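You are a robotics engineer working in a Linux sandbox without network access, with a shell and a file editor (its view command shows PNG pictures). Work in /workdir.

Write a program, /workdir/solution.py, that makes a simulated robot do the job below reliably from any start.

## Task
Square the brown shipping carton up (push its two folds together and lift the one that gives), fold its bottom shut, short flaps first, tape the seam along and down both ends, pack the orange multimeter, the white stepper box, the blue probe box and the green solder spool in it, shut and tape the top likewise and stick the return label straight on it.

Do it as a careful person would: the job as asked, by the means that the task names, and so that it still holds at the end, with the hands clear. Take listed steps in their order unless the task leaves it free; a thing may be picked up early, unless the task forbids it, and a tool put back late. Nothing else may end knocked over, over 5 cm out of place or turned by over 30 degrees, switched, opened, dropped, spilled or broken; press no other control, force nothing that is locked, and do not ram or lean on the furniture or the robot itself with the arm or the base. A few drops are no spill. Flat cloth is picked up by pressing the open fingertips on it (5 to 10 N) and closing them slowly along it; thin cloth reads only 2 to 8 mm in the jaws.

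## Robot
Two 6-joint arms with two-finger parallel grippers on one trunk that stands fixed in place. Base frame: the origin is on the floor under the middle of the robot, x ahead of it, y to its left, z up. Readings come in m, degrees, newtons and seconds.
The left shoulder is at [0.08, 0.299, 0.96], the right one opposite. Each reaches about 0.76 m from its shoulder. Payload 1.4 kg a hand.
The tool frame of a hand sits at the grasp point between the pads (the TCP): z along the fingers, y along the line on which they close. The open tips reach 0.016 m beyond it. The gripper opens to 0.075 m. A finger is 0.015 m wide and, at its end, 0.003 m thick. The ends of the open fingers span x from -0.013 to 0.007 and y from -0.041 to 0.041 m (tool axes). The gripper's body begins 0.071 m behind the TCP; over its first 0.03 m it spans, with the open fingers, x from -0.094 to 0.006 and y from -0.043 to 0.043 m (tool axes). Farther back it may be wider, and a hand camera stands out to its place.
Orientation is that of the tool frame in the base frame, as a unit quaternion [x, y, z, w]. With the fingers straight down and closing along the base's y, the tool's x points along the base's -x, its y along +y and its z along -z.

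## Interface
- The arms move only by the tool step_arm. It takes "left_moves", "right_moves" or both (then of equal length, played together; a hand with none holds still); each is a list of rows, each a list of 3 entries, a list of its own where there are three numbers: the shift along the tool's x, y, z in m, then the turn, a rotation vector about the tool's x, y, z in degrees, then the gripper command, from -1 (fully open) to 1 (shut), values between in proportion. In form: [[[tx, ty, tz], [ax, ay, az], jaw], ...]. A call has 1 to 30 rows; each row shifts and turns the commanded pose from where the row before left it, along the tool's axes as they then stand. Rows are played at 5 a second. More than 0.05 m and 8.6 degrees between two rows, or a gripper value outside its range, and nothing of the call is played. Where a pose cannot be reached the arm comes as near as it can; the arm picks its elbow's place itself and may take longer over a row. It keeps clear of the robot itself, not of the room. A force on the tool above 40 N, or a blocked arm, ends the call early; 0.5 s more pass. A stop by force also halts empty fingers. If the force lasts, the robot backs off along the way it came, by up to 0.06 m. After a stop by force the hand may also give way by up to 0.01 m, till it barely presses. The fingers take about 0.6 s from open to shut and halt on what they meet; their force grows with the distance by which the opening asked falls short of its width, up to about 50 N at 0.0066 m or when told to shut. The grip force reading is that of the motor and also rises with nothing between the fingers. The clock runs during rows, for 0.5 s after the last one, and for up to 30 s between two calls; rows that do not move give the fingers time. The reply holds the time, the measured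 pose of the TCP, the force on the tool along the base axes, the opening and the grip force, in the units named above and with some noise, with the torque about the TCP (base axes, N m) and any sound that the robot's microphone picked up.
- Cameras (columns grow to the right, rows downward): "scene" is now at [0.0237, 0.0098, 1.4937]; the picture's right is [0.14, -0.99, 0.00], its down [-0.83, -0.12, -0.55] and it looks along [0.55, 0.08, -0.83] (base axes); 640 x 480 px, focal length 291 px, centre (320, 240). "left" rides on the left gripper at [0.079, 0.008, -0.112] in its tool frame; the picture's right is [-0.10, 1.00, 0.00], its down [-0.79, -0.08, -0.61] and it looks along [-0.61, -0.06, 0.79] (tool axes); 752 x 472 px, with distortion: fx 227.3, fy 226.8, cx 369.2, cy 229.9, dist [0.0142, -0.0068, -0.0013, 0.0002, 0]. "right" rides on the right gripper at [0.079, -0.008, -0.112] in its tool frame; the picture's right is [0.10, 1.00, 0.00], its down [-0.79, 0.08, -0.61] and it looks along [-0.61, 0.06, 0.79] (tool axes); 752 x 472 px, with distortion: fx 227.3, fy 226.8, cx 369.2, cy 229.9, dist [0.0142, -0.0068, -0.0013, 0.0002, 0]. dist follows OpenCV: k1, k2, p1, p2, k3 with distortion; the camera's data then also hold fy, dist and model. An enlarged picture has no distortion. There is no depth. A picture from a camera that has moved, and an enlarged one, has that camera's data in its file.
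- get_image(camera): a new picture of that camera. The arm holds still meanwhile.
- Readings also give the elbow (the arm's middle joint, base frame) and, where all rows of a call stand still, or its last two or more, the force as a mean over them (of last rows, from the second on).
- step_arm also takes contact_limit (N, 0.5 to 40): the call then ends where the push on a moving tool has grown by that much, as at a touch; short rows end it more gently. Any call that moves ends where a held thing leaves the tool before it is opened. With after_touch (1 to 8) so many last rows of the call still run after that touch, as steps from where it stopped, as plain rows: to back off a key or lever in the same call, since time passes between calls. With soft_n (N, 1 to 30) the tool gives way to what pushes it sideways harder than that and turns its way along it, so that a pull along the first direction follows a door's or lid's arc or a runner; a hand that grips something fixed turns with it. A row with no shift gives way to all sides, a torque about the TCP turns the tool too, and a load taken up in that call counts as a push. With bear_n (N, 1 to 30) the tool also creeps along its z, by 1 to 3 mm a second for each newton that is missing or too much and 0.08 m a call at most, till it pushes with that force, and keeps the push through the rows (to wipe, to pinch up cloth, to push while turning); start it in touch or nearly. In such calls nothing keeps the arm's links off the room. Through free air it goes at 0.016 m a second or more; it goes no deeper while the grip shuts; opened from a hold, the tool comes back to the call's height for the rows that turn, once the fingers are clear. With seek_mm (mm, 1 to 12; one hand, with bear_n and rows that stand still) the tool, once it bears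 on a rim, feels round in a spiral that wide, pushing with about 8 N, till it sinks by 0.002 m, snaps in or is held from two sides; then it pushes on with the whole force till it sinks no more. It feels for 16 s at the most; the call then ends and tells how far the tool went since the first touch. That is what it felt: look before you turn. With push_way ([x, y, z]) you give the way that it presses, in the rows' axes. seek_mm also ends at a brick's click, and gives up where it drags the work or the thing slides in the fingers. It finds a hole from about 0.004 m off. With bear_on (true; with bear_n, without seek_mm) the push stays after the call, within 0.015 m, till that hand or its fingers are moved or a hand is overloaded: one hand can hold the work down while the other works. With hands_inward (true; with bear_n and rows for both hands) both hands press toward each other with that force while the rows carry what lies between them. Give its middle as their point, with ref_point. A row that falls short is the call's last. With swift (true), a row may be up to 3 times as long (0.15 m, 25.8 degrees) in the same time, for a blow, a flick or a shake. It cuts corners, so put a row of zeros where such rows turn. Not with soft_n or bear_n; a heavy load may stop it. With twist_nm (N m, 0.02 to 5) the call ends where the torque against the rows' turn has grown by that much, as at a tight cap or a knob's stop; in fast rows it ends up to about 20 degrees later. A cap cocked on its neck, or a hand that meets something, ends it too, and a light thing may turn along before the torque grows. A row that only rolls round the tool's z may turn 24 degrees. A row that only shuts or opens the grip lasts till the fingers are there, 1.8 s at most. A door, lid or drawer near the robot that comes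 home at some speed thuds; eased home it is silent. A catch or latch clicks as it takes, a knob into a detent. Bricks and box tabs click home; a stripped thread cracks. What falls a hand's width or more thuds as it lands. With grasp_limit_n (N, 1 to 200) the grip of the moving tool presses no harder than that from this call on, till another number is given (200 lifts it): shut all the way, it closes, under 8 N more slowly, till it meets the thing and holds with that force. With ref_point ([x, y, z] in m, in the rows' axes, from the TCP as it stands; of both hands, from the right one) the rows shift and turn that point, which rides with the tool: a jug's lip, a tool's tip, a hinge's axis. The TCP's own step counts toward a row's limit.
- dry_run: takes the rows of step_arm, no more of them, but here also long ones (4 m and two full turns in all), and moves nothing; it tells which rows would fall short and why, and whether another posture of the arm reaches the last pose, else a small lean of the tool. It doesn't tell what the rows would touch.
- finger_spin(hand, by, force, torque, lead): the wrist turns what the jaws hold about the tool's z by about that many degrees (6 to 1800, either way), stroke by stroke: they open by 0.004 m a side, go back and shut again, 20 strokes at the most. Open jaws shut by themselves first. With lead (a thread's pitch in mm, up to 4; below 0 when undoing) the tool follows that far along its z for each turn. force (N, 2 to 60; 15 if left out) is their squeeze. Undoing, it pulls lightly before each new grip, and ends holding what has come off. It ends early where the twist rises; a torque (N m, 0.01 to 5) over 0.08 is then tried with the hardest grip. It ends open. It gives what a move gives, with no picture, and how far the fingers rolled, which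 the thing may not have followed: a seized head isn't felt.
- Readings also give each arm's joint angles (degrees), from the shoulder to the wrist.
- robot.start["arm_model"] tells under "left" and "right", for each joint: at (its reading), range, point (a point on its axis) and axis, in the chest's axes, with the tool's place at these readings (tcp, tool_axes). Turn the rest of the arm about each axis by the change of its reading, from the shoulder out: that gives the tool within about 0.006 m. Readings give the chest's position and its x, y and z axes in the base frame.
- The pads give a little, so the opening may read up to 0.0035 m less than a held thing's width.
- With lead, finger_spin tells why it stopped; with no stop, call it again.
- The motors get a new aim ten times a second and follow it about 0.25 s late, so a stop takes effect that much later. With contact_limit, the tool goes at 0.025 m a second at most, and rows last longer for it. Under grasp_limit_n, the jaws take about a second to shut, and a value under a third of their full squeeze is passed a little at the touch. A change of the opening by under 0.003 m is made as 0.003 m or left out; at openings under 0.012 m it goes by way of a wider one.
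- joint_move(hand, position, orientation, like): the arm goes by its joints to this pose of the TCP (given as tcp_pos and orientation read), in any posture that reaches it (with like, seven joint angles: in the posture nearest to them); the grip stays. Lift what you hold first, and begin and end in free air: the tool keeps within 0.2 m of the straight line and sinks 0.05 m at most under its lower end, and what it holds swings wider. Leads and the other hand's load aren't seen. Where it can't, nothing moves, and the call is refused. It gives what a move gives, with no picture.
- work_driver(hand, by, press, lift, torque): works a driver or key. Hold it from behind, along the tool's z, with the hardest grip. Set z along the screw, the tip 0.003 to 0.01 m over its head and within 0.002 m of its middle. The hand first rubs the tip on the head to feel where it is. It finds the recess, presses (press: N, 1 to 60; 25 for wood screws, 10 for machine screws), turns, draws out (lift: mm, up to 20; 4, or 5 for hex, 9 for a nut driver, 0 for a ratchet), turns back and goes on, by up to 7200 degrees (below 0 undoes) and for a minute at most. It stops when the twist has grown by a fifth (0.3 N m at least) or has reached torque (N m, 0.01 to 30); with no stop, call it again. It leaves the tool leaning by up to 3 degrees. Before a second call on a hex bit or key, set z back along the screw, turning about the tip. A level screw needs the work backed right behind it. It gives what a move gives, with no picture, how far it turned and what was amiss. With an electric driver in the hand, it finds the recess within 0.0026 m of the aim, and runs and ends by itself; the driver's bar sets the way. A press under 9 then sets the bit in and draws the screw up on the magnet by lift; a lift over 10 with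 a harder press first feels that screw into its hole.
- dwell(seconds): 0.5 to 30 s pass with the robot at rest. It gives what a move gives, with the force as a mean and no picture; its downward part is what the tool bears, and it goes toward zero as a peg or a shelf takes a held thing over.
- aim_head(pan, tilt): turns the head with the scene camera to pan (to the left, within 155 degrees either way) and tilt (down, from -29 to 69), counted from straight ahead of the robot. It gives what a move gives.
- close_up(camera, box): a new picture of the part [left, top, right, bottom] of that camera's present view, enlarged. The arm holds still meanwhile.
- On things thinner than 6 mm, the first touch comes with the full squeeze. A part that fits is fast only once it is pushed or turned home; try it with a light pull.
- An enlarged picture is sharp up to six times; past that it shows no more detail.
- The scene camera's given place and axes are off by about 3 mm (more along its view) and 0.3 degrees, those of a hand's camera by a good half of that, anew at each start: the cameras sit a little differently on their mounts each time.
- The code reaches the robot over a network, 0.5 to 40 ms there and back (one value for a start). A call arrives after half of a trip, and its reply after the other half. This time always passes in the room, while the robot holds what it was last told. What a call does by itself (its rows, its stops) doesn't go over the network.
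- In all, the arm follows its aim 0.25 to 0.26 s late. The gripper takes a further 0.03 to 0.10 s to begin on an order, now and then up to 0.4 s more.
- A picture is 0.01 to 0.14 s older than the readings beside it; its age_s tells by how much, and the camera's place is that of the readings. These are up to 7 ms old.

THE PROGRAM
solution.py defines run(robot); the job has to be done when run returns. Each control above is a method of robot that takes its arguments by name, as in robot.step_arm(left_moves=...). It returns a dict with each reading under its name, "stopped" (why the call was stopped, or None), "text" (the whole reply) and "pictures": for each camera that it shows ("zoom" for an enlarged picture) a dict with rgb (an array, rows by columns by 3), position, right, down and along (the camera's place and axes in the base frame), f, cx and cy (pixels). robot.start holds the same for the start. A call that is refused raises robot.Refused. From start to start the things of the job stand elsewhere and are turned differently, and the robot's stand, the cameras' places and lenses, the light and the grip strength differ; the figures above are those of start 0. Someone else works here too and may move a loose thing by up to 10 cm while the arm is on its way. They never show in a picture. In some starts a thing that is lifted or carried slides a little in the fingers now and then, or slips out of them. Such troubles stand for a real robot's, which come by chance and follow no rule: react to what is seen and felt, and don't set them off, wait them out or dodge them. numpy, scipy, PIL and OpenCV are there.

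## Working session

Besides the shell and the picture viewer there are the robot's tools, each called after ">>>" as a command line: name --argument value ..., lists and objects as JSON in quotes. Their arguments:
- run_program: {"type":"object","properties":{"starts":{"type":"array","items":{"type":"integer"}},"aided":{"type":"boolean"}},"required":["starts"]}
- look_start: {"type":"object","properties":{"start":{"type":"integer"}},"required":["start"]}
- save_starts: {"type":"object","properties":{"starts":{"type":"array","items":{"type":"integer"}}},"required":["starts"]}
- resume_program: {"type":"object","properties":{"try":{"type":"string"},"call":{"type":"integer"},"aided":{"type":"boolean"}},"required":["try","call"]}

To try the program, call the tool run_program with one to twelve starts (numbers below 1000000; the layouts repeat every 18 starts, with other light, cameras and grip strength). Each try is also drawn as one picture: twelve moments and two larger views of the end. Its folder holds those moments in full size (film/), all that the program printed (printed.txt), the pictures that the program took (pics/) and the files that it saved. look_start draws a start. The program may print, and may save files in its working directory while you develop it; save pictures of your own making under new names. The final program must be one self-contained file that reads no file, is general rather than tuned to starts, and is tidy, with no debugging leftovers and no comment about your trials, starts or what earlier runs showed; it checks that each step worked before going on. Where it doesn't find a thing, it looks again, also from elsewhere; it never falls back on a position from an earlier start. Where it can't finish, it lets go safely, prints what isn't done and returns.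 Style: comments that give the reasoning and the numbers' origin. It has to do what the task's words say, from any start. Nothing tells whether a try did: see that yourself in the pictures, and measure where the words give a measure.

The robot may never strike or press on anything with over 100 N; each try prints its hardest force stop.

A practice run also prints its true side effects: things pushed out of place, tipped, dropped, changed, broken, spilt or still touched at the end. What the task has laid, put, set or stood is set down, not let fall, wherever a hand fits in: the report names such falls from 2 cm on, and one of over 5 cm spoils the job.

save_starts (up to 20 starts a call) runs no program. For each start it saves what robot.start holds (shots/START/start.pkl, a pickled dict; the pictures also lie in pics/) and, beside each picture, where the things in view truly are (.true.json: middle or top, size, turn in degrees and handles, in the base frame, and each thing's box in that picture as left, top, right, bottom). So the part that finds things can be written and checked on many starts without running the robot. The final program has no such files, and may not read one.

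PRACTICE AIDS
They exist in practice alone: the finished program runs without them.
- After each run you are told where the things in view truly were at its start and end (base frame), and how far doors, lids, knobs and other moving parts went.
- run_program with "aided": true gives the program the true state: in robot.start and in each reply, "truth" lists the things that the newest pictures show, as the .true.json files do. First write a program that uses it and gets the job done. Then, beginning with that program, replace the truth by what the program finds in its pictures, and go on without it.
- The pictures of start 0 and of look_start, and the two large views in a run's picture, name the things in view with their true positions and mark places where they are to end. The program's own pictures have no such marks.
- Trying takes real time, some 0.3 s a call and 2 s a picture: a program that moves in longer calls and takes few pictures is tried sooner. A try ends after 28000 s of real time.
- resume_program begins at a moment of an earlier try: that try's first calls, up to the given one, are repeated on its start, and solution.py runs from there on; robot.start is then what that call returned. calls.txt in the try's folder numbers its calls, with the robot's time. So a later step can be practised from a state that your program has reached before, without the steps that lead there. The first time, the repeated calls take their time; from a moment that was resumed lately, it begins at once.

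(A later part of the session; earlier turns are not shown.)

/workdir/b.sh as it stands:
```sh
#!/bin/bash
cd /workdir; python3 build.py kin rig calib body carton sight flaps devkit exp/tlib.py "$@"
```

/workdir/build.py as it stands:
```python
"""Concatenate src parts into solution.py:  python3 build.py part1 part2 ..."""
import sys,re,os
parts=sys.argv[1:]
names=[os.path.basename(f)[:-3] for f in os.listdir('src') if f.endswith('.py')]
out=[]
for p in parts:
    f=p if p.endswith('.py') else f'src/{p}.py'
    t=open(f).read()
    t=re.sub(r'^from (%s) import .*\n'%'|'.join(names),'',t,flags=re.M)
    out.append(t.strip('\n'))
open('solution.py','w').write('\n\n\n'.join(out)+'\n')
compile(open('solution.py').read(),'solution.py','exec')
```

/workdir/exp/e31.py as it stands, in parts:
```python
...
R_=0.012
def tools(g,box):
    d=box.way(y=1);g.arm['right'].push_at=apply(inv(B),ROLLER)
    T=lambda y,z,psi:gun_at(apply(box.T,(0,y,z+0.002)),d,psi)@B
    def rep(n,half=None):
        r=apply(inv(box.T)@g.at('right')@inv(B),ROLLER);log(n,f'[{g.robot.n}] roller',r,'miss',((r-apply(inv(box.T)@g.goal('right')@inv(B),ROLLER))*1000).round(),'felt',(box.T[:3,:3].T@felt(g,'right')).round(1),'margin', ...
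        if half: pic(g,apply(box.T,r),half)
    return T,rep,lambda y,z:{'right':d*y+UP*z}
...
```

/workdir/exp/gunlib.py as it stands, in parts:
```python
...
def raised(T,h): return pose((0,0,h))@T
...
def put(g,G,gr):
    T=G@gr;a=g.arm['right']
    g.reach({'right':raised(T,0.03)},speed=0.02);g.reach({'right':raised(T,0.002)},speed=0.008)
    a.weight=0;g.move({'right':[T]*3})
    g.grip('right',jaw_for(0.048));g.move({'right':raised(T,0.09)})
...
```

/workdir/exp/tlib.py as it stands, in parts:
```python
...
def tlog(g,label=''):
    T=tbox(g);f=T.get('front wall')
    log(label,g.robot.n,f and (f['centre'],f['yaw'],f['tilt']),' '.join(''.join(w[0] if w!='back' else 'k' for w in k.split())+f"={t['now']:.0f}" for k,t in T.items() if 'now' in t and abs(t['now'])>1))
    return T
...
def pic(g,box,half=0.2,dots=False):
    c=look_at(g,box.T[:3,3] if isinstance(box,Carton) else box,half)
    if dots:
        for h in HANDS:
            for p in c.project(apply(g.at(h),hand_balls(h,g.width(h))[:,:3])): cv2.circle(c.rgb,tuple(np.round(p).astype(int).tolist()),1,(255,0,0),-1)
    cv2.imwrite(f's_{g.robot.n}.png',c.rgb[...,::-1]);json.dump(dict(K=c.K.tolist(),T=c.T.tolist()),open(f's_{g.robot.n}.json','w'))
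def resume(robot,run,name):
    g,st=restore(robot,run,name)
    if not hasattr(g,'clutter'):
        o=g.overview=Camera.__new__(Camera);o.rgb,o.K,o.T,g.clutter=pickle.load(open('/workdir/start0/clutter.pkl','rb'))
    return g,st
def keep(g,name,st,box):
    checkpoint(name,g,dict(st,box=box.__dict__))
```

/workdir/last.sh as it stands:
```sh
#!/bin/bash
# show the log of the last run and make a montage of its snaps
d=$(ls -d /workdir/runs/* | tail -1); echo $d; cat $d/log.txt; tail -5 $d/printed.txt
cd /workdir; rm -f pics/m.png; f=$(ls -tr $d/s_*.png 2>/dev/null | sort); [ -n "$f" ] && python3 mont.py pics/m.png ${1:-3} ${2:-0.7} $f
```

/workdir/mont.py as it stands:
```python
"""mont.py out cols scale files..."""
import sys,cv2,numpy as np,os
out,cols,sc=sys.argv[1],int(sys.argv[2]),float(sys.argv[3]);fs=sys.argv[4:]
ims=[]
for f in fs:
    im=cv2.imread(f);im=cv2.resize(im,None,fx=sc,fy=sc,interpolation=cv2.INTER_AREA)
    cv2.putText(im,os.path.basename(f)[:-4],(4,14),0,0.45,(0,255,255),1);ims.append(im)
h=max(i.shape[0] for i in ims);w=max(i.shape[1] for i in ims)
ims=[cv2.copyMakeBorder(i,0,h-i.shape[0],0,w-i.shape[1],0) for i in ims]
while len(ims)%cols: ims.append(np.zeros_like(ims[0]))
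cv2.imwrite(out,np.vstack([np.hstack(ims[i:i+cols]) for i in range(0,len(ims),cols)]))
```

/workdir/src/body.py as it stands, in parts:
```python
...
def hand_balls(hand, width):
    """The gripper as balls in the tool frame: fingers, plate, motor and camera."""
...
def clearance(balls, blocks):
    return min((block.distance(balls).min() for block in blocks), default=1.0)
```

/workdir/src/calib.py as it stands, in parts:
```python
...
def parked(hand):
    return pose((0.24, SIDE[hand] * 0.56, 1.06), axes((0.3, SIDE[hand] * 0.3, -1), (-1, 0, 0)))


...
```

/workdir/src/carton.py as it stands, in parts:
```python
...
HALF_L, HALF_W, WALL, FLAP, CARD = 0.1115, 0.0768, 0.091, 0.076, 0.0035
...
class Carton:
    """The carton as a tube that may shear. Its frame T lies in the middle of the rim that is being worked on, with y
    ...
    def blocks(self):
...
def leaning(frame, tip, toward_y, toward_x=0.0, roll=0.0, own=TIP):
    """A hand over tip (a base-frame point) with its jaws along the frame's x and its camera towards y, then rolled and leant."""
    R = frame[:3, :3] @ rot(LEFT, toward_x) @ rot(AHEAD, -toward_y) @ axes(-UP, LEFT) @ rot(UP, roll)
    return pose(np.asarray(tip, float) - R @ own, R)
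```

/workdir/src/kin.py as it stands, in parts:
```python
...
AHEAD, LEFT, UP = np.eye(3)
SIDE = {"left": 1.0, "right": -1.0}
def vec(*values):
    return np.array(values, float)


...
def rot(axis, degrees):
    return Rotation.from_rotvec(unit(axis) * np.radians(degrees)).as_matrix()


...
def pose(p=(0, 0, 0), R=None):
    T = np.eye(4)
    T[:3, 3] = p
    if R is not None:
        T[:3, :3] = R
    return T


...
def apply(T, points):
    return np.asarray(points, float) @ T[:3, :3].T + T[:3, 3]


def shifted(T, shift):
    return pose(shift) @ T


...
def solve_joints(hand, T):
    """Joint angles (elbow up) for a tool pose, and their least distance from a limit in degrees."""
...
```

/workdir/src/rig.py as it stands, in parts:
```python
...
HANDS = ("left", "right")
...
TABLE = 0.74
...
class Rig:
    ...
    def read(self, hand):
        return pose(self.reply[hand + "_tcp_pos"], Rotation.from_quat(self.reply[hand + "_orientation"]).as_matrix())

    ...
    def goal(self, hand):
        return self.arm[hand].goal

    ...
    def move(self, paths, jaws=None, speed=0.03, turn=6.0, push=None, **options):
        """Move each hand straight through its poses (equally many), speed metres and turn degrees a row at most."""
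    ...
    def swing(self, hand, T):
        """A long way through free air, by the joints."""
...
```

>>> resume_program --try "058_start0" --call 281 --aided true

```text
start 0: the program ran to its end; ended at 363 s after 58 calls; force stops 0; side effects: pc carton back bottom is still touched; pc gun is still touched; picture: runs/059_start0/film.png
truly, at the start (base frame, m): brown shipping carton middle [0.487, 0.125, 0.742], turned -90.0 degrees; orange multimeter middle [0.372, 0.333, 0.755], turned 164.0 degrees; brown shipping carton inside top [0.447, 0.125, 0.818], turned -90.0 degrees; white stepper box middle [0.362, 0.445, 0.759], turned -40.0 degrees; blue probe box middle [0.495, 0.316, 0.752], turned -167.0 degrees; green solder spool middle [0.492, -0.36, 0.754], turned -75.0 degrees; return label middle [0.597, 0.36, 0.815], turned -90.0 degrees; brown shipping carton back bottom flap middle [0.403, -0.025, 0.751], turned to 0.0 degrees (shut 90.0, open 0.0); brown shipping carton left bottom flap middle [0.407, 0.16, 0.748], turned to 0.0 degrees (shut 90.0, open 0.0); brown shipping carton front bottom flap middle [0.403, 0.125, 0.742], turned to 0.0 degrees (shut 90.0, open 0.0); brown shipping carton back wall middle [0.487, -0.025, 0.751], turned to 178.0 degrees (shut 90.0, open 0.0); brown shipping carton left wall middle [0.487, 0.16, 0.748], turned to 2.0 degrees (shut 90.0, open 0.0); brown shipping carton left top flap middle [0.567, 0.16, 0.748], turned to 0.0 degrees (shut 90.0, open 0.0); brown shipping carton back top flap middle [0.571, -0.025, 0.751], turned to 0.0 degrees (shut 90.0, open 0.0); white sleeve middle [0.399, 0.586, 0.762], turned 90.0 degrees; label feeder middle [0.623, 0.36, 0.777], turned -90.0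 degrees
truly, at the end (base frame, m): brown shipping carton middle [0.395, -0.095, 0.861], turned -36.0 degrees; orange multimeter middle [0.372, 0.333, 0.755], turned 164.0 degrees; white stepper box middle [0.362, 0.445, 0.759], turned -40.0 degrees; blue probe box middle [0.495, 0.316, 0.752], turned -167.0 degrees; green solder spool middle [0.492, -0.36, 0.754], turned -75.0 degrees; return label middle [0.597, 0.36, 0.815], turned -90.0 degrees; brown shipping carton back bottom flap middle [0.468, -0.005, 0.907], turned to 90.3 degrees (shut 90.0, open 0.0); brown shipping carton back wall middle [0.49, 0.026, 0.861], turned to 92.6 degrees (shut 90.0, open 0.0); brown shipping carton left bottom flap middle [0.382, 0.007, 0.903], turned to 90.0 degrees (shut 90.0, open 0.0); blue tape gun middle [0.346, 0.026, 1.07], turned -32.0 degrees; brown shipping carton left wall middle [0.352, 0.031, 0.861], turned to 87.4 degrees (shut 90.0, open 0.0); brown shipping carton front bottom flap middle [0.418, -0.064, 0.907], turned to 90.3 degrees (shut 90.0, open 0.0); brown shipping carton right bottom flap middle [0.504, -0.076, 0.903], turned to 90.0 degrees (shut 90.0, open 0.0); brown shipping carton back top flap middle [0.49, 0.026, 0.778], turned to 0.2 degrees (shut 90.0, open 0.0); brown shipping carton left top flap middle [0.352, 0.031, 0.781], turned to 0.0 degrees (shut 90.0, open 0.0); brown shipping carton front top flap middle [0.396, -0.094, 0.778], turned to 1.8 degrees (shut 90.0, open 0.0)
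truly, parts that move: brown shipping carton back bottom flap turns from 90 (shut) to 0 (open) degrees: 0 at the start, 0 to 90.3 on the way, 90.3 at the end; brown shipping carton left bottom flap turns from 90 (shut) to 0 (open) degrees: 0 at the start, 0 to 90 on the way, 90 at the end; brown shipping carton front bottom flap turns from 90 (shut) to 0 (open) degrees: 0 at the start, -9 to 90.3 on the way, 90.3 at the end; brown shipping carton back wall turns from 90 (shut) to 0 (open) degrees: 178 at the start, 92 to 178 on the way, 92.6 at the end; brown shipping carton left wall turns from 90 (shut) to 0 (open) degrees: 2 at the start, 2 to 88 on the way, 87.4 at the end; brown shipping carton left top flap turns from 90 (shut) to 0 (open) degrees: 0 at the start, 0 to 0 on the way, 0 at the end; brown shipping carton back top flap turns from 90 (shut) to 0 (open) degrees: 0 at the start, 0 to 1.8 on the way, 0.2 at the end; brown shipping carton right bottom flap turns from 90 (shut) to 0 (open) degrees: 88.7 at the start, 87.8 to 90 on the way, 90 at the end
```

```bash
cd /workdir && ./last.sh 3 0.6
```

```text
/workdir/runs/059_start0
gripped [288] r: p[ 0.4491 -0.2854  0.7649] miss[-0.3 -0.9 -1.1] F[-0.64 -0.39  5.2 ] w0.0217
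gripped [301] r: p[ 0.3782 -0.3453  0.7653] miss[-0.6 -0.6 -0.7] F[-0.02  0.06  5.9 ] w0.0217
astride margin 68.2718 50.4646
astride [312] l: p[0.3812 0.0066 0.9153] miss[-5.1 -1.  -5.9] F[-1.4 -0.5 14.9] w0.0499
 313 ([0.396, -0.093, 0.861], -36.0, 90) rbf=90 fbf=90 kbf=90 lbf=90 lw=87 kw=93 ktf=2
CHECKPOINT astride call 313 t 321.5
before [318] roller [-0.0004 -0.1314 -0.0439] miss [-0.  0. -1.] felt [-0.   0.  -0.1] margin 37
on wall [320] roller [-0.0012 -0.1242 -0.0447] miss [-1. -1. -2.] felt [ 0.3  4.1 -0.2] margin 38
  NOTE call 321 heard: rip
up [321] roller [-0.0037 -0.1229 -0.0143] miss [-4.  1. -8.] felt [-0.2  4.1  1. ] margin 38
  NOTE call 322 heard: rip
  NOTE call 324 heard: rip
on top [324] roller [-0.001  -0.1008  0.0147] miss [-1.  1.  3.] felt [ 0.7  0.  -4.5] margin 40
  NOTE call 325 heard: rip, rip
laid [325] roller [-0.0006 -0.0471  0.0146] miss [-1. -7.  3.] felt [ 0.9  0.6 -4.5] margin 45
 327 ([0.396, -0.093, 0.861], -36.0, 90) rbf=90 fbf=90 kbf=90 lbf=90 lw=87 kw=93 ktf=2
hold margin 35.8589
side [334] l: p[0.4494 0.0452 0.9136] miss[-4.1  0.6 -6.1] F[ 2.6  0.2 15.2] w0.0
 335 ([0.395, -0.095, 0.861], -36.0, 90) rbf=90 fbf=90 kbf=90 lbf=90 lw=87 kw=93
  NOTE call 336 heard: rip, rip, rip, rip
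end [337] roller [0.001  0.0967 0.0157] miss [ 1. -3.  4.] felt [-0.8  0.6 -3.6] margin 54
 339 ([0.395, -0.095, 0.861], -36.0, 90) ftf=2 rbf=90 fbf=90 kbf=90 lbf=90 lw=87 kw=93
CHECKPOINT end call 339 t 363.4
```

View /workdir/pics/m.png

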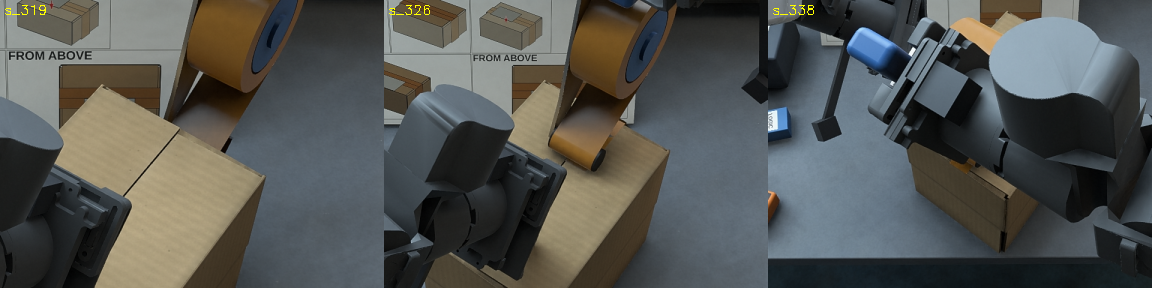

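```bash
cd /workdir && sed -n '1,/^def second_end/p' exp/e31.py | head -n -1 > exp/tp.py && cat > exp/e32.py <<'EOF'
def trial(robot):
    g,st=resume(robot,'059_start0','end');box=Carton(**st['box'])
    T,rep,F=tools(g,box);y1=HALF_L+R_
    g.move({'right':[T(0.108,R_-0.002,-30)]*2},speed=0.005,turn=3);rep('edge')
    g.move({'right':[T(0.108,R_+0.001,-30)]*2},speed=0.005,push=F(0,0))
    g.move({'right':[T(y1+0.005,R_,-40),T(y1+0.005,-0.012,-47)]},speed=0.005,turn=3);rep('round')
    g.move({'right':[T(y1,-0.014,-47)]*3},speed=0.005,push=F(-4,0));rep('wall')
    g.move({'right':[T(y1,-0.05,-47)]*2},speed=0.005);rep('down',0.12);tlog(g)
    keep(g,'down',st,box)
    g.move({'right':[T(y1+0.002,-0.05,-47)]*2},speed=0.005,push=F(0,0))
    g.move({'right':[T(y1+0.008,-0.056,-47)]*2},speed=0.005);rep('off')
    g.move({'right':[T(y1+0.015,-0.065,-30)]*2},speed=0.005,turn=3);rep('a')
    g.move({'right':[T(y1+0.022,-0.062,-10)]*2},speed=0.005,turn=3);rep('b',0.1)
    g.move({'right':[T(y1+0.035,-0.055,5)]*2},speed=0.005,turn=3);rep('c',0.1)
    g.move({'right':[T(y1+0.05,-0.02,5)]*2},speed=0.005,turn=3);rep('d',0.1)
    g.move({'right':[T(y1+0.05,0.06,5)]*2},speed=0.01,turn=3);rep('e');tlog(g)
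    L=g.goal('left');g.move({'left':[shifted(L,0.003*UP)]*2},push={'left':Z});g.move({'left':shifted(L,0.05*UP)});g.swing('left',parked('left'))
    G2=pose((0.36,-0.38,0.771),rot(UP,62));g.move({'right':[shifted(g.goal('right'),0.04*UP),raised(G2@B,0.25),raised(G2@B,0.06)]});put(g,G2,B)
    g.swing('right',parked('right'));pic(g,box,0.14);pic(g,vec(0.45,-0.2,0.77),0.1);tlog(g)
    keep(g,'taped',st,box)
EOF
./b.sh exp/gunlib.py exp/tp.py exp/e32.py
```

```text
(no output)
```

>>> resume_program --try "059_start0" --call 339 --aided true

```text
start 0: the program ran to its end; ended at 415 s after 35 calls; force stops 0; side effects: none; picture: runs/060_start0/film.png
truly, at the start (base frame, m): brown shipping carton middle [0.487, 0.125, 0.742], turned -90.0 degrees; orange multimeter middle [0.372, 0.333, 0.755], turned 164.0 degrees; brown shipping carton inside top [0.447, 0.125, 0.818], turned -90.0 degrees; white stepper box middle [0.362, 0.445, 0.759], turned -40.0 degrees; blue probe box middle [0.495, 0.316, 0.752], turned -167.0 degrees; green solder spool middle [0.492, -0.36, 0.754], turned -75.0 degrees; return label middle [0.597, 0.36, 0.815], turned -90.0 degrees; brown shipping carton back bottom flap middle [0.403, -0.025, 0.751], turned to 0.0 degrees (shut 90.0, open 0.0); brown shipping carton left bottom flap middle [0.407, 0.16, 0.748], turned to 0.0 degrees (shut 90.0, open 0.0); brown shipping carton front bottom flap middle [0.403, 0.125, 0.742], turned to 0.0 degrees (shut 90.0, open 0.0); brown shipping carton back wall middle [0.487, -0.025, 0.751], turned to 178.0 degrees (shut 90.0, open 0.0); brown shipping carton left wall middle [0.487, 0.16, 0.748], turned to 2.0 degrees (shut 90.0, open 0.0); brown shipping carton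 left top flap middle [0.567, 0.16, 0.748], turned to 0.0 degrees (shut 90.0, open 0.0); brown shipping carton back top flap middle [0.571, -0.025, 0.751], turned to 0.0 degrees (shut 90.0, open 0.0); white sleeve middle [0.399, 0.586, 0.762], turned 90.0 degrees; label feeder middle [0.623, 0.36, 0.777], turned -90.0 degrees
truly, at the end (base frame, m): brown shipping carton middle [0.395, -0.095, 0.861], turned -36.0 degrees; orange multimeter middle [0.372, 0.333, 0.755], turned 164.0 degrees; brown shipping carton inside top [0.44, -0.033, 0.901], turned -36.0 degrees; white stepper box middle [0.362, 0.445, 0.759], turned -40.0 degrees; blue probe box middle [0.495, 0.316, 0.752], turned -167.0 degrees; green solder spool middle [0.492, -0.36, 0.754], turned -75.0 degrees; return label middle [0.597, 0.36, 0.815], turned -90.0 degrees; white sleeve middle [0.399, 0.586, 0.762], turned 90.0 degrees; white sleeve middle [0.399, 0.612, 0.762], turned 90.0 degrees; white sleeve middle [0.399, 0.638, 0.762], turned 90.0 degrees; white sleeve middle [0.399, 0.664, 0.762], turned 90.0 degrees; digit tube middle [0.457, -0.565, 0.778], turned -104.0 degrees; digit tube middle [0.457, -0.519, 0.778], turned -82.0 degrees; digit tube middle [0.457, -0.611, 0.778], turned -65.0 degrees; ball castor middle [0.444, 0.625, 0.765], turned -90.0 degrees; red thumb nut middle [0.358, 0.734, 0.746], turned -90.0 degrees
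truly, parts that move: brown shipping carton back bottom flap turns from 90 (shut) to 0 (open) degrees: 0 at the start, 0 to 90.3 on the way, 90.3 at the end; brown shipping carton left bottom flap turns from 90 (shut) to 0 (open) degrees: 0 at the start, 0 to 90 on the way, 90 at the end; brown shipping carton front bottom flap turns from 90 (shut) to 0 (open) degrees: 0 at the start, 0 to 90.3 on the way, 90.2 at the end; brown shipping carton back wall turns from 90 (shut) to 0 (open) degrees: 178 at the start, 92.5 to 178 on the way, 92.6 at the end; brown shipping carton left wall turns from 90 (shut) to 0 (open) degrees: 2 at the start, 2 to 87.5 on the way, 87.4 at the end; brown shipping carton left top flap turns from 90 (shut) to 0 (open) degrees: 0 at the start, 0 to 0 on the way, 0 at the end; brown shipping carton back top flap turns from 90 (shut) to 0 (open) degrees: 0 at the start, 0 to 1.6 on the way, -0 at the end; brown shipping carton right wall turns from 90 (shut) to 0 (open) degrees: 87.4 at the start, 87.4 to 87.4 on the way, 87.4 at the end
```

```bash
cd /workdir && ./last.sh 3 0.6
```

```text
/workdir/runs/060_start0
edge [340] roller [0.0001 0.1025 0.0154] miss [ 0. -5.  3.] felt [-1.   0.9 -3.4] margin 53
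round [342] roller [-0.0024  0.1299 -0.0146] miss [-2.  1. -5.] felt [-0.4  0.1  0.9] margin 47
  NOTE call 343 heard: rip
wall [343] roller [ 0.0002  0.1245 -0.0121] miss [ 0.  1. -0.] felt [-0.1 -4.1 -0.2] margin 46
  NOTE call 344 heard: rip
down [344] roller [ 0.0014  0.125  -0.0464] miss [1. 2. 2.] felt [-0.2 -4.1 -0.3] margin 42
 346 ([0.395, -0.095, 0.861], -36.0, 90) kbf=90 kw=93 lbf=90 lw=87 fbf=90 rbf=90
CHECKPOINT down call 346 t 374.3
off [348] roller [-0.0024  0.1327 -0.0577] miss [-2.  1. -4.] felt [ 0.  -0.1  0.5] margin 42
a [349] roller [ 0.0024  0.1421 -0.0602] miss [2. 4. 3.] felt [-0.4 -0.2 -0.1] margin 41
b [350] roller [ 0.013   0.1612 -0.0433] miss [13. 16. 17.] felt [-1.3 -1.3 -0.3] margin 43
c [352] roller [ 0.0173  0.1707 -0.0294] miss [17. 12. 24.] felt [ 0.4 -0.8 -3.1] margin 45
d [354] roller [-0.004   0.1773 -0.0198] miss [-4.  4. -2.] felt [-1.1 -0.7  1.2] margin 50
  NOTE call 356 heard: snap
e [356] roller [-0.0023  0.1774  0.0572] miss [-2.  4. -5.] felt [-2.4 -1.   2.6] margin 68
 357 ([0.395, -0.095, 0.861], -36.0, 90) kbf=90 kw=93 lbf=90 lw=87 fbf=90 rbf=90
 374 ([0.395, -0.095, 0.861], -36.0, 90) 
CHECKPOINT taped call 374 t 415.0
```

View /workdir/pics/m.png

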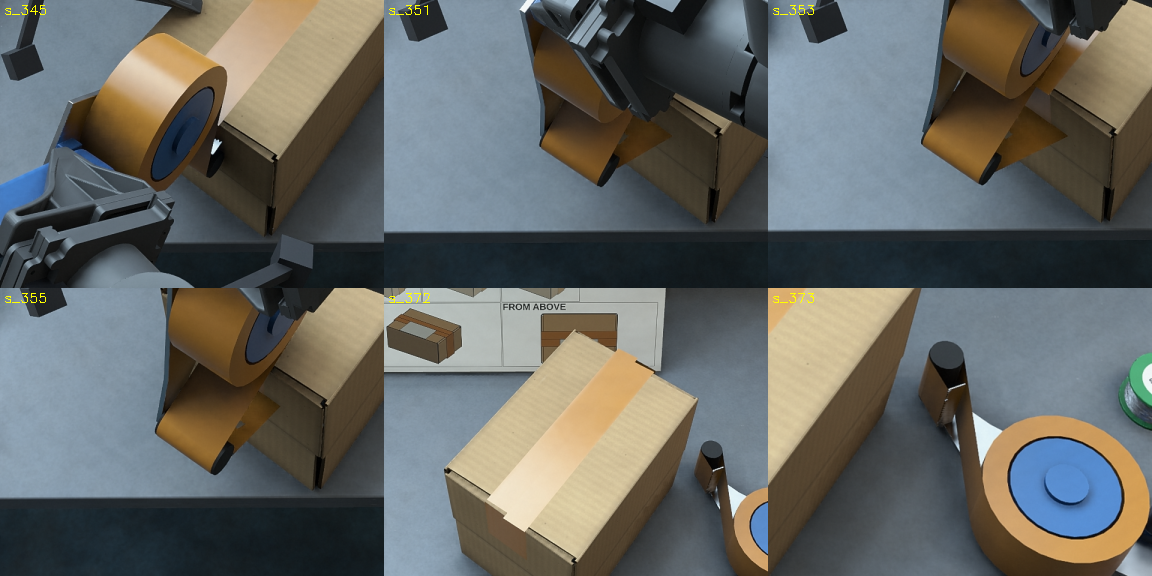

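```bash
cd /workdir && python3 -c "
import cv2
a=cv2.imread('runs/060_start0/s_372.png');print(a.shape)
c=cv2.resize(a[300:460,130:330],None,fx=3,fy=3,interpolation=cv2.INTER_CUBIC)
d=cv2.resize(a[60:220,330:530],None,fx=3,fy=3,interpolation=cv2.INTER_CUBIC)
import numpy as np
cv2.imwrite('pics/m.png',np.clip(np.hstack([c*1.5,d*1.0]),0,255).astype('uint8'))"; cat exp/boxlib.py; cat exp/e15.py | head -40
```

```text
(480, 640, 3)
HALF_L,HALF_W,WALL=0.1135,0.0785,0.091
def frame(x,y,yaw): return pose((x,y,0.738),rot(UP,yaw))
def clasp(hand,centre,pitch,lean=45,out=0.0):
    """tool pose in the box's frame: open fingertips on the end wall, camera towards the box"""
    s=SIDE[hand]
    R=rot((0,1,0),pitch)@axes((np.cos(np.radians(lean)),-s*np.sin(np.radians(lean)),0),(0,-s,0))
    return pose(vec(centre[0],s*(HALF_L+out),centre[1])-R@vec(0.004,0,0.015),R)
def tbox(g):
    g.look('scene');T={k[len('brown shipping carton '):] or 'front wall':t for k,t in g.robot.truth.items() if t['n']==g.robot.n and k.startswith('brown')}
    return T
def tlog(g,label=''):
    T=tbox(g);f=T.get('front wall')
    log(label,g.robot.n,f and (f['centre'],f['yaw'],f['tilt']),' '.join(''.join(w[0] if w!='back' else 'k' for w in k.split())+f"={t['now']:.0f}" for k,t in T.items() if 'now' in t and abs(t['now'])>1))
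    return T
def quarter(g,W0,W1,h0,h1,at,p0=22,lean=48,width=0.05,F=6):
    """h0,h1: height of the walls' centre before and after; at: contact (x,z) from that centre"""
    own={h:clasp(h,at,p0,lean) for h in HANDS}
    C0,C1=W0@pose((0,0,h0)),W1@pose((0,0,h1))
    off=lambda C,d:{h:C@clasp(h,at,p0,lean,d) for h in HANDS}
    for h in HANDS:
        g.arm[h].push_at=TIP
        g.swing(h,pose((0,0,0.12))@off(C0,0.04)[h])
    g.move({h:pose((0,0,0.03))@T for h,T in off(C0,0.03).items()},{h:jaw_for(width) for h in HANDS})
    g.reach(off(C0,0.015))
    sq=lambda C,F:{h:-SIDE[h]*F*C[:3,1] for h in HANDS}
    g.move(off(C0,0),speed=0.004);g.move({h:[T]*4 for h,T in off(C0,0).items()},push=sq(C0,F));show(g,'clasped');tlog(g)
    path=[]
    for s in np.linspace(0,1,13):
        C=blend(C0,C1,s);a=np.radians(90*s)
        C[2,3]+=0.012+0.055*np.sin(2*a)**0.7 if 0<s<1 else 0.012
        path.append(C@pose((0,0,0),rot((0,1,0),90*s)))
    log('margin',[round(min(g.arm[h].margin(C@own[h]) for h in HANDS)) for C in path])
    g.move({h:[C@own[h] for C in path[:7]] for h in HANDS},speed=0.01,turn=4);show(g,'mid');tlog(g);snap(g,f'{g.robot.n}',C0[:3,3],140)
    g.move({h:[C@own[h] for C in path[7:]] for h in HANDS},speed=0.01,turn=4,push=sq(C1,F));show(g,'turned');tlog(g)
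    C=C1@pose((0,0,-0.002),rot((0,1,0),90))
    g.move({h:[C@own[h]]*2 for h in HANDS},speed=0.004);show(g,'down');tlog(g);snap(g,f'{g.robot.n}',C0[:3,3],140)
    g.move({h:[C@own[h]]*4 for h in HANDS},push=sq(C1,0))
    g.move(off(C,0.025),speed=0.008);tlog(g,'free')
    g.move({h:pose((0,0,0.12))@T for h,T in off(C,0.05).items()})
def flap_pinch(hand,lean=30,y0=0.0,depth=0.025,back=0.0,side=1):
    """tool pose in the lying box's frame: jaws astride the upper long flap's near edge"""
    s=SIDE[hand]
    R=axes((np.cos(np.radians(lean)),-s*np.sin(np.radians(lean)),0),(0,-s*side,0))
    return pose(vec(-0.122+depth,y0,0.0768)-(0.016+back)*R[:,2],R)
def about_y(T,deg,at=None):
    at=T[:3,3] if at is None else at
    return pose(at,rot((0,1,0),deg))@pose(-at)@T
def raise_up(g,W0,W1,h1,e0=20,e1=0,lean=50):
    C0=W0@pose((0,0,0.0785));h='right'
    P=lambda e,back=0: about_y(flap_pinch(h,lean,0.0,0.028,back,-1),e,vec(-0.11,0,0.0768))
    g.swing(h,pose((-0.03,0,0.08))@C0@P(e0,0.04))
    g.move({h:pose((-0.03,0,0))@C0@P(e0,0.04)},{h:jaw_for(0.05)});g.reach({h:C0@P(e0)},speed=0.015);tlog(g,'in');snap(g,f'{g.robot.n}',C0[:3,3],130)
    g.move({h:[pose((0,0,0.004))@C0@P(e0)]*3},{h:jaw_for(0.012)})
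    log('w',g.grip(h,SHUT),g.grip(h,SHUT));tlog(g,'shut')
    C1=W1@pose((0,0,h1));path=[]
    for s in np.linspace(0,1,10):
        C=blend(C0,C1,min(1,s*1.3));a=np.radians(90*s)
        C[2,3]=0.738+max(0.122*np.sin(a)*h1/0.122+0.0785*np.cos(a),0)+0.035*np.sin(np.pi*s)**0.6
        path.append(C@pose((0,0,0),rot((0,1,0),90*s))@P(e0+(e1-e0)*s))
    log([round(g.arm[h].margin(T)) for T in path])
    for k in (0,3,6):
        g.move({h:path[k+1:k+4]},speed=0.012,turn=4);show(g,'p',[h]);tlog(g);snap(g,f'{g.robot.n}',C0[:3,3]+0.05*UP,130)
    g.grip(h,jaw_for(0.03));tlog(g,'open')
    g.move({h:pose((0,0,0.06))@g.goal(h)},speed=0.015);tlog(g,'free')
def sidew(hand,tip,lean,pitch=90):
    s=SIDE[hand]
    R=rot((0,1,0),pitch)@axes((np.cos(np.radians(lean)),-s*np.sin(np.radians(lean)),0),(0,s,0))
    return pose(vec(*tip)-R@vec(0,0,0.016),R)
def on_flap(half,phi,r,off):
    s,c=np.sin(np.radians(phi)),np.cos(np.radians(phi))
    return half-r*s+off*c,r*c+off*s
def fold_short(g,W,z0,upto=135):
    def P(h,phi,off=0.008):
        a,z=on_flap(0.11,phi,0.058,off);return W@sidew(h,(0,SIDE[h]*a,z0+0.087+z),32,85)
    log([[round(g.arm[h].margin(P(h,a))) for a in (0,45,90,135)] for h in HANDS])
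    for h in HANDS: g.swing(h,pose((0,0,0.04))@P(h,0,0.035))
    g.reach({h:P(h,0,0.025) for h in HANDS},{h:SHUT for h in HANDS})
    for seq in ((0,15,30,45),(60,75,90),(105,120),(upto,)):
        g.move({h:[P(h,a) for a in seq] for h in HANDS},speed=0.008);show(g,seq[-1]);tlog(g)
    snap(g,f'{g.robot.n}',W[:3,3]+0.15*UP,130)
    g.move({h:[P(h,a) for a in (110,90,70)]+[pose((0,SIDE[h]*0.05,0.07))@P(h,70)] for h in HANDS},speed=0.015);tlog(g,'released')
def fold_long(g,W,z0,upto=92):
    def P(h,phi,off=0.008):
        a,z=on_flap(0.075,phi,0.058,off);return W@sidew(h,(-SIDE[h]*a,SIDE[h]*0.012,z0+0.091+z),48,85)
    log([[round(g.arm[h].margin(P(h,a))) for a in (0,45,90)] for h in HANDS])
    g.move({h:pose((0,SIDE[h]*0.03,0.05))@P(h,0,0.035) for h in HANDS})
    g.reach({h:P(h,0,0.03) for h in HANDS})
    for seq in ((0,15,30,45),(60,75),(upto,)):
        g.move({h:[P(h,a) for a in seq] for h in HANDS},speed=0.008);show(g,seq[-1]);tlog(g)
    snap(g,f'{g.robot.n}',W[:3,3]+0.15*UP,130)
    g.move({h:[P(h,a) for a in (70,50,30,15)]+[pose((0,SIDE[h]*0.05,0.05))@P(h,15)] for h in HANDS},speed=0.015);tlog(g,'released')
def hold_flap(g,W,h,z0,far,y0):
    T=W@sidew(h,(far*0.0768,y0,z0+0.091+0.076-0.028),50,90)
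    g.swing(h,pose((0,0,0.07))@T);g.reach({h:T},{h:jaw_for(0.045)},speed=0.02);g.grip(h,SHUT);log('w',g.grip(h,SHUT))
def let_go(g,h):
    g.grip(h,jaw_for(0.035));g.move({h:pose((0,0,0.07))@g.goal(h)},speed=0.02)
def other(h): return 'left' if h=='right' else 'right'
def fold_one(g,W,h,z0,far,skew,upto=145,F=4.2):
    o=other(h)
    def P(phi,off=0.008):
        a,z=on_flap(0.11,phi,0.063,off);x=far*np.interp(phi,(55,110),(0.05,0.015))
        return W@sidew(h,(x,SIDE[h]*a+skew,z0+0.087+z),np.interp(phi,(90,140),(32,26)),90-8*far)
    f=lambda phi:W[:3,:3]@vec(0,-SIDE[h]*np.cos(np.radians(phi)),-np.sin(np.radians(phi)))*F*min(1,phi/12)
    g.swing(h,pose((0,0,0.04))@P(0,0.035))
    g.reach({h:P(0,0.025)},{h:SHUT})
    for seq in ((0,7,15),(22,30),(45,),(60,75),(90,),(105,120),(135,),(upto,)):
        g.move({h:[P(a) for a in seq],o:[g.goal(o)]*len(seq)},speed=0.008,push={h:[f(a) for a in seq],o:[-f(a)*vec(1,1,0) for a in seq]});show(g,seq[-1],[h]);tlog(g)
    snap(g,f'{g.robot.n}',W[:3,3]+0.15*UP,130)
    g.move({h:[P(a) for a in (120,100,80)],o:[g.goal(o)]*3},speed=0.015,push={h:vec(0,0,0),o:vec(0,0,0)})
    g.move({h:pose((0,SIDE[h]*0.05,0.08))@P(80)});tlog(g,'released')
def true_box(g):
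    """standing box's frame from the truth, in calibrated coordinates"""
    T=tbox(g);f=T['front wall'];yaw=wrap(f['yaw']+90,180)
    c=np.array(f['centre'])+rot(UP,f['yaw']+90)@vec(0.0768,0,0)
    return frame(c[0]-0.005,c[1],yaw)
def over_fold(g,W,h,z0,far,upto=172,F=4.0):
    o=other(h)
    def P(phi,off=0.005):
        a,z=on_flap(0.1115,phi,0.06,off)
        return W@sidew(h,(far*0.0,SIDE[h]*a,z0+0.087+z),np.interp(phi,(90,140,170),(32,22,3)),90)
    f=lambda phi:W[:3,:3]@vec(0,-SIDE[h]*np.cos(np.radians(phi)),-np.sin(np.radians(phi)))*F*np.clip((phi-80)/70,0,1)
    log('margins',[round(g.arm[h].margin(P(a))) for a in (70,120,150,172)])
    g.swing(h,pose((0,0,0.06))@P(70));g.reach({h:P(70)},{h:SHUT})
    for seq in ((90,105,120,135),(150,),(160,),(upto,)):
        g.move({h:[P(a) for a in seq],o:[g.goal(o)]*len(seq)},speed=0.008,push={h:[f(a) for a in seq],o:[-f(a)*vec(1,1,0) for a in seq]});show(g,seq[-1],[h]);tlog(g)
    snap(g,f'{g.robot.n}',W[:3,3]+0.15*UP,130)
    seq=(160,145,120,100,80)
    g.move({h:[P(a) for a in seq],o:[g.goal(o)]*5},speed=0.015,push={h:[f(a) for a in seq],o:[-f(a)*vec(1,1,0) for a in seq]})
    g.move({h:pose((0,SIDE[h]*0.05,0.1))@P(80)});tlog(g,'released')
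def fold_long2(g,W,z0,seqs,F=4.5):
    def P(h,phi,off=0.008):
        a,z=on_flap(0.075,phi,0.06,np.interp(phi,(0,90),(off,0.004)));return W@sidew(h,(SIDE[h]*a,SIDE[h]*0.008,z0+0.091+z),50,90)
    f=lambda h,phi:W[:3,:3]@vec(-SIDE[h]*np.cos(np.radians(phi)),0,-np.sin(np.radians(phi)))*F*min(1,phi/15)
    log([[round(g.arm[h].margin(P(h,a))) for a in (0,45,90)] for h in HANDS])
    for h in HANDS: g.swing(h,pose((0,SIDE[h]*0.02,0.05))@P(h,0,0.035))
    g.reach({h:P(h,0,0.03) for h in HANDS},{h:SHUT for h in HANDS})
    for seq in seqs:
        g.move({h:[P(h,a) for a in seq] for h in HANDS},speed=0.008,push={h:[f(h,a) for a in seq] for h in HANDS});show(g,seq[-1]);T=tlog(g)
        if seq[-1] in (45,90): snap(g,f'{g.robot.n}',W[:3,3]+0.18*UP,110)
        if max(t['now'] for k,t in T.items() if k in ('front bottom flap','back bottom flap'))<seq[-1]-28: return False
    g.move({h:[P(h,a) for a in (70,50,35)] for h in HANDS},speed=0.015,push={h:vec(0,0,0) for h in HANDS})
    g.move({h:pose((0,SIDE[h]*0.05,0.05))@P(h,20) for h in HANDS});tlog(g,'released')
    return True
def corner(h,far,z0,phi,lean=62,y0=0.072,r=0.04):
    """pinch on a long flap's end, in the box's frame, with the flap folded by phi"""
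    return pose((far*0.0768,0,z0+0.091),rot((0,1,0),-far*phi))@sidew(h,(0,SIDE[h]*y0,r),lean,90)
def flaps(g):
    T=tbox(g);return {k:t['now'] for k,t in T.items() if 'now' in t}
def need(ok,what):
    if not ok: log('FAILED',what);raise Failed(what)
def pinch(g,W,h,far,z0,lean=55,y0=0.07,r=0.04):
    T=W@corner(h,far,z0,0,lean,y0,r);off=pose(W[:3,:3]@vec(0,SIDE[h]*0.05,0.03))@T
    log('pinch margin',round(g.arm[h].margin(T)),round(g.arm[h].margin(pose((0,0,0.04))@off)))
    g.swing(h,pose((0,0,0.04))@off);g.reach({h:[off,T]},{h:jaw_for(0.04)},speed=0.02);g.grip(h,SHUT);w=g.grip(h,SHUT);log('w',w)
    need(w>0.0015,'pinch')
def push_near(g,W,h,z0,y,upto=92):
    o=other(h)
    def P(phi,off=0.004):
        a,z=on_flap(0.0768,phi,0.06,off);return W@tool((-a,y,z0+0.091+z),(0.55,-SIDE[h]*0.45,-0.75),(-1,0,-0.3))
    f=lambda phi:W[:3,:3]@vec(np.cos(np.radians(phi)),0,-np.sin(np.radians(phi)))*np.interp(phi,(0,15,30,60,90),(0,7,8,5,4))
    log('margins',[round(g.arm[h].margin(P(a))) for a in (0,45,90)])
    g.swing(h,pose((-0.02,0,0.05))@P(0,0.03));g.reach({h:P(0,0.02)},{h:SHUT})
    for seq in ((0,7,15),(22,30),(45,),(60,),(75,),(upto,)):
        g.move({h:[P(a) for a in seq],o:[g.goal(o)]*len(seq)},speed=0.008,push={h:[f(a) for a in seq],o:[-f(a)*vec(1,1,0) for a in seq]});show(g,seq[-1]);tlog(g)
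    snap(g,f'{g.robot.n}',W[:3,3]+0.18*UP,120)
    g.move({h:[P(a) for a in (70,50,35)],o:[g.goal(o)]*3},speed=0.015,push={h:vec(0,0,0),o:vec(0,0,0)})
    g.move({h:pose((-0.03,SIDE[h]*0.05,0.06))@P(35)});tlog(g,'released')
def roll_far(g,W,h,z0,lean=55,y0=0.07,r=0.04,upto=72):
    P=lambda a:W@corner(h,1,z0,a,lean,y0,r)
    log('margins',[round(g.arm[h].margin(P(a))) for a in (0,45,upto)])
    g.move({h:[P(0)]*2},push={h:-6*UP})
    for seq in ((8,15),(22,30),(45,),(60,),(upto,)):
        g.move({h:[P(a) for a in seq]},speed=0.008,turn=4,push={h:-np.interp(seq[-1],(30,70),(6,4))*UP});show(g,seq[-1],[h]);tlog(g)
    snap(g,f'{g.robot.n}',W[:3,3]+0.18*UP,120)
    g.move({h:[P(a) for a in (55,38)]},speed=0.012,push={h:vec(0,0,0)})
    g.grip(h,jaw_for(0.02));g.move({h:pose(W[:3,:3]@vec(0,SIDE[h]*0.06,0.01))@P(38)},speed=0.015);g.move({h:pose((0,0,0.06))@g.goal(h)});tlog(g,'released')
def run(robot):
    g,st=restore(robot,'028_start0','sq')
    g.move({'right':pose((0,-0.03,0.08))@g.goal('right')});g.swing('left',parked('left'))
    raise_up(g,frame(0.496,0.016,1),frame(0.43,0.03,0),0.122)
    g.swing('right',parked('right'))
    snap(g,'z',vec(0.45,0,0.85),130)
    checkpoint('up',g,st)
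```

View /workdir/pics/m.png

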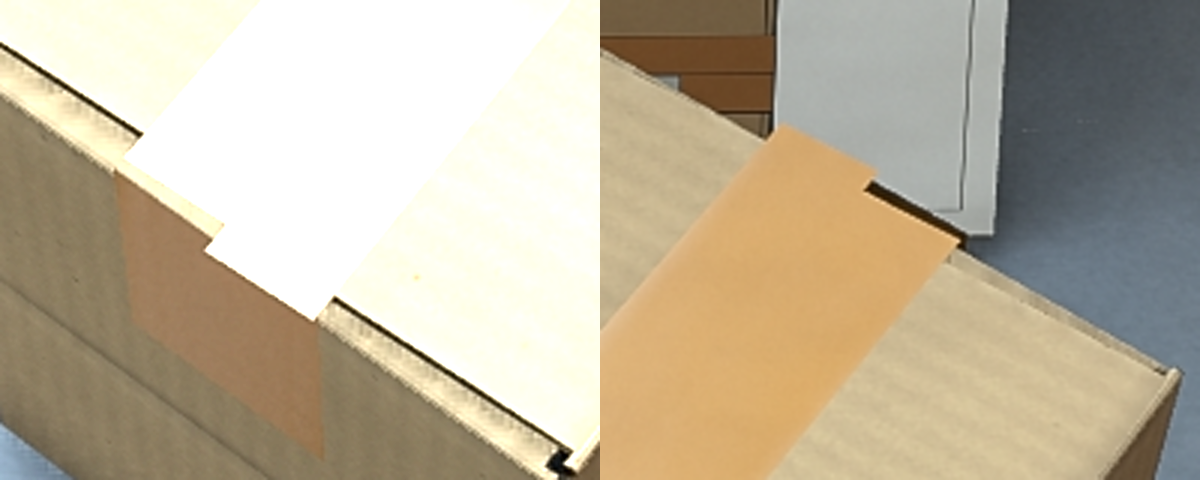

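```bash
cd /workdir && cat > t15.py <<'EOF'
import sys;sys.path.insert(0,'src')
from flaps import *
def body(x,y,z,yaw,pitch): return pose((x,y,TABLE+z),rot(UP,yaw)@rot(LEFT,pitch))
shut=Carton(0,0,0,0,False,0,90,90,90,90)
C0=shut.T@pose(-WALL/2*UP)
def own(h,lean,tx,roll,cz=0.0,cx=0):
    s=SIDE[h];edge=0.004 if (roll==0)==(s<0) else -0.007
    return leaning(np.eye(4),vec(cx,s*(HALF_L+CARD/2+0.001),cz),s*lean,tx,roll,vec(edge,0,0.016))
def test(name,path,txs,cz):
  for h in HANDS:
    res=[]
    for lean,tx,roll in product((20,30,40,50,58,66),txs,(0,180)):
        o=own(h,lean,tx,roll,cz);b=hand_balls(h,0.05);b=b[b[:,2]<0.0];b[:,:3]=apply(C0@o,b[:,:3])
        c=clearance(b,shut.blocks())
        if c<0.002: continue
        m=[min(solve_joints(h,C@o)[1] for C in path(x)) for x in (0.41,0.45,0.49)]
        res.append((round(min(m)),np.round(m),lean,tx,roll,round(c,3)))
    res.sort(key=lambda r:-r[0]);print(name,h,*res[:3])
test('yaw',lambda x:[body(x,-0.03+0.03*s,0.135,55*(1-s),0) for s in np.linspace(0,1,5)],(-45,-30,-15,0,15),0.01)
test('quarter',lambda x:[body(x+0.04*s,0,0.125*(1-s)+0.078*s+0.05*np.sin(np.pi*s),0,90*s) for s in np.linspace(0,1,7)],(-95,-85,-75,-65,-55),0.0)
for y0 in (55,40):
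  test(f'both{y0}',lambda x:[body(x+0.04*s,-0.03,0.125*(1-s)+0.078*s+0.05*np.sin(np.pi*s),y0*(1-s)**2,90*s) for s in np.linspace(0,1,7)],(-95,-85,-75,-65,-55,-45),0.0)
EOF
python3 t15.py
```

```text
yaw left (29, array([29., 36., 38.]), 50, 0, 0, np.float64(0.005)) (27, array([27., 33., 40.]), 50, -15, 0, np.float64(0.005)) (21, array([21., 28., 35.]), 50, -30, 0, np.float64(0.005))
yaw right (-22, array([ 15.,  17., -22.]), 20, -45, 0, np.float64(0.007)) (-61, array([ 14., -22., -61.]), 20, -30, 0, np.float64(0.007)) (-65, array([ 19., -26., -65.]), 30, -45, 0, np.float64(0.011))
quarter left (8, array([ 8., 16., 22.]), 66, -75, 180, np.float64(0.02)) (8, array([22., 21.,  8.]), 66, -65, 180, np.float64(0.02)) (3, array([ 3., 12., 19.]), 58, -75, 180, np.float64(0.018))
quarter right (8, array([ 8., 16., 22.]), 66, -75, 0, np.float64(0.02)) (8, array([22., 21.,  8.]), 66, -65, 0, np.float64(0.02)) (3, array([ 3., 12., 19.]), 58, -75, 0, np.float64(0.018))
both55 left (13, array([13., 15., 14.]), 58, -75, 0, np.float64(0.009)) (10, array([12., 18., 10.]), 50, -75, 0, np.float64(0.005)) (7, array([8., 8., 7.]), 50, -85, 0, np.float64(0.005))
both55 right (15, array([16., 16., 15.]), 20, -85, 0, np.float64(0.007)) (6, array([6., 6., 6.]), 30, -85, 0, np.float64(0.011)) (3, array([13., 13.,  3.]), 30, -75, 0, np.float64(0.011))
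both40 left (6, array([6., 6., 8.]), 50, -75, 0, np.float64(0.005)) (-3, array([-3., -1.,  2.]), 40, -75, 180, np.float64(0.014)) (-7, array([-7., -4., -2.]), 50, -65, 180, np.float64(0.016))
both40 right (18, array([18., 18., 18.]), 30, -85, 0, np.float64(0.011)) (12, array([12., 19., 21.]), 20, -85, 0, np.float64(0.007)) (8, array([8., 8., 8.]), 40, -85, 0, np.float64(0.014))
```

```bash
cd /workdir && cat > t16.py <<'EOF'
exec(open('t15.py').read().split("def test")[0])
ok={}
for h in HANDS:
    ok[h]=[]
    for lean,tx,roll in product((20,26,32,40,50,56,62),(-95,-88,-80,-72,-65),(0,180)):
        o=own(h,lean,tx,roll,0);b=hand_balls(h,0.04);b=b[b[:,2]<0.0];b[:,:3]=apply(C0@o,b[:,:3])
        if clearance(b,shut.blocks())>0.004: ok[h].append((lean,tx,roll,o))
out=[]
for y0,y1,yy,pw in product((55,48),(0,12,25),(-0.06,-0.03,0.02),(1,2)):
    path=lambda x:[body(x+(0.49-x)*0.6*s,-0.03+(yy+0.03)*s,0.125*(1-s)+0.078*s+0.05*np.sin(np.pi*s),y1+(y0-y1)*(1-s)**pw,90*s) for s in np.linspace(0,1,5)]
    P=[C for x in (0.42,0.5) for C in path(x)]
    best=[max((round(min(solve_joints(h,C@o[3])[1] for C in P)),*o[:3]) for o in ok[h]) for h in HANDS]
    out.append((min(b[0] for b in best),y0,y1,yy,pw,best))
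for r in sorted(out)[::-1][:8]: print(r)
EOF
python3 t16.py
```

```text
(21, 48, 0, -0.03, 1, [(22, 50, -72, 0), (21, 20, -80, 0)])
(20, 48, 0, -0.06, 2, [(20, 50, -72, 0), (20, 20, -80, 0)])
(20, 48, 0, -0.06, 1, [(23, 50, -72, 0), (20, 20, -80, 0)])
(18, 48, 0, -0.03, 2, [(18, 50, -72, 0), (21, 20, -80, 0)])
(17, 55, 0, -0.03, 1, [(19, 56, -72, 0), (17, 20, -80, 0)])
(17, 55, 0, -0.06, 2, [(18, 56, -65, 0), (17, 20, -80, 0)])
(17, 55, 0, -0.06, 1, [(19, 56, -65, 0), (17, 20, -80, 0)])
(15, 55, 12, 0.02, 2, [(20, 50, -65, 0), (15, 20, -88, 0)])
```

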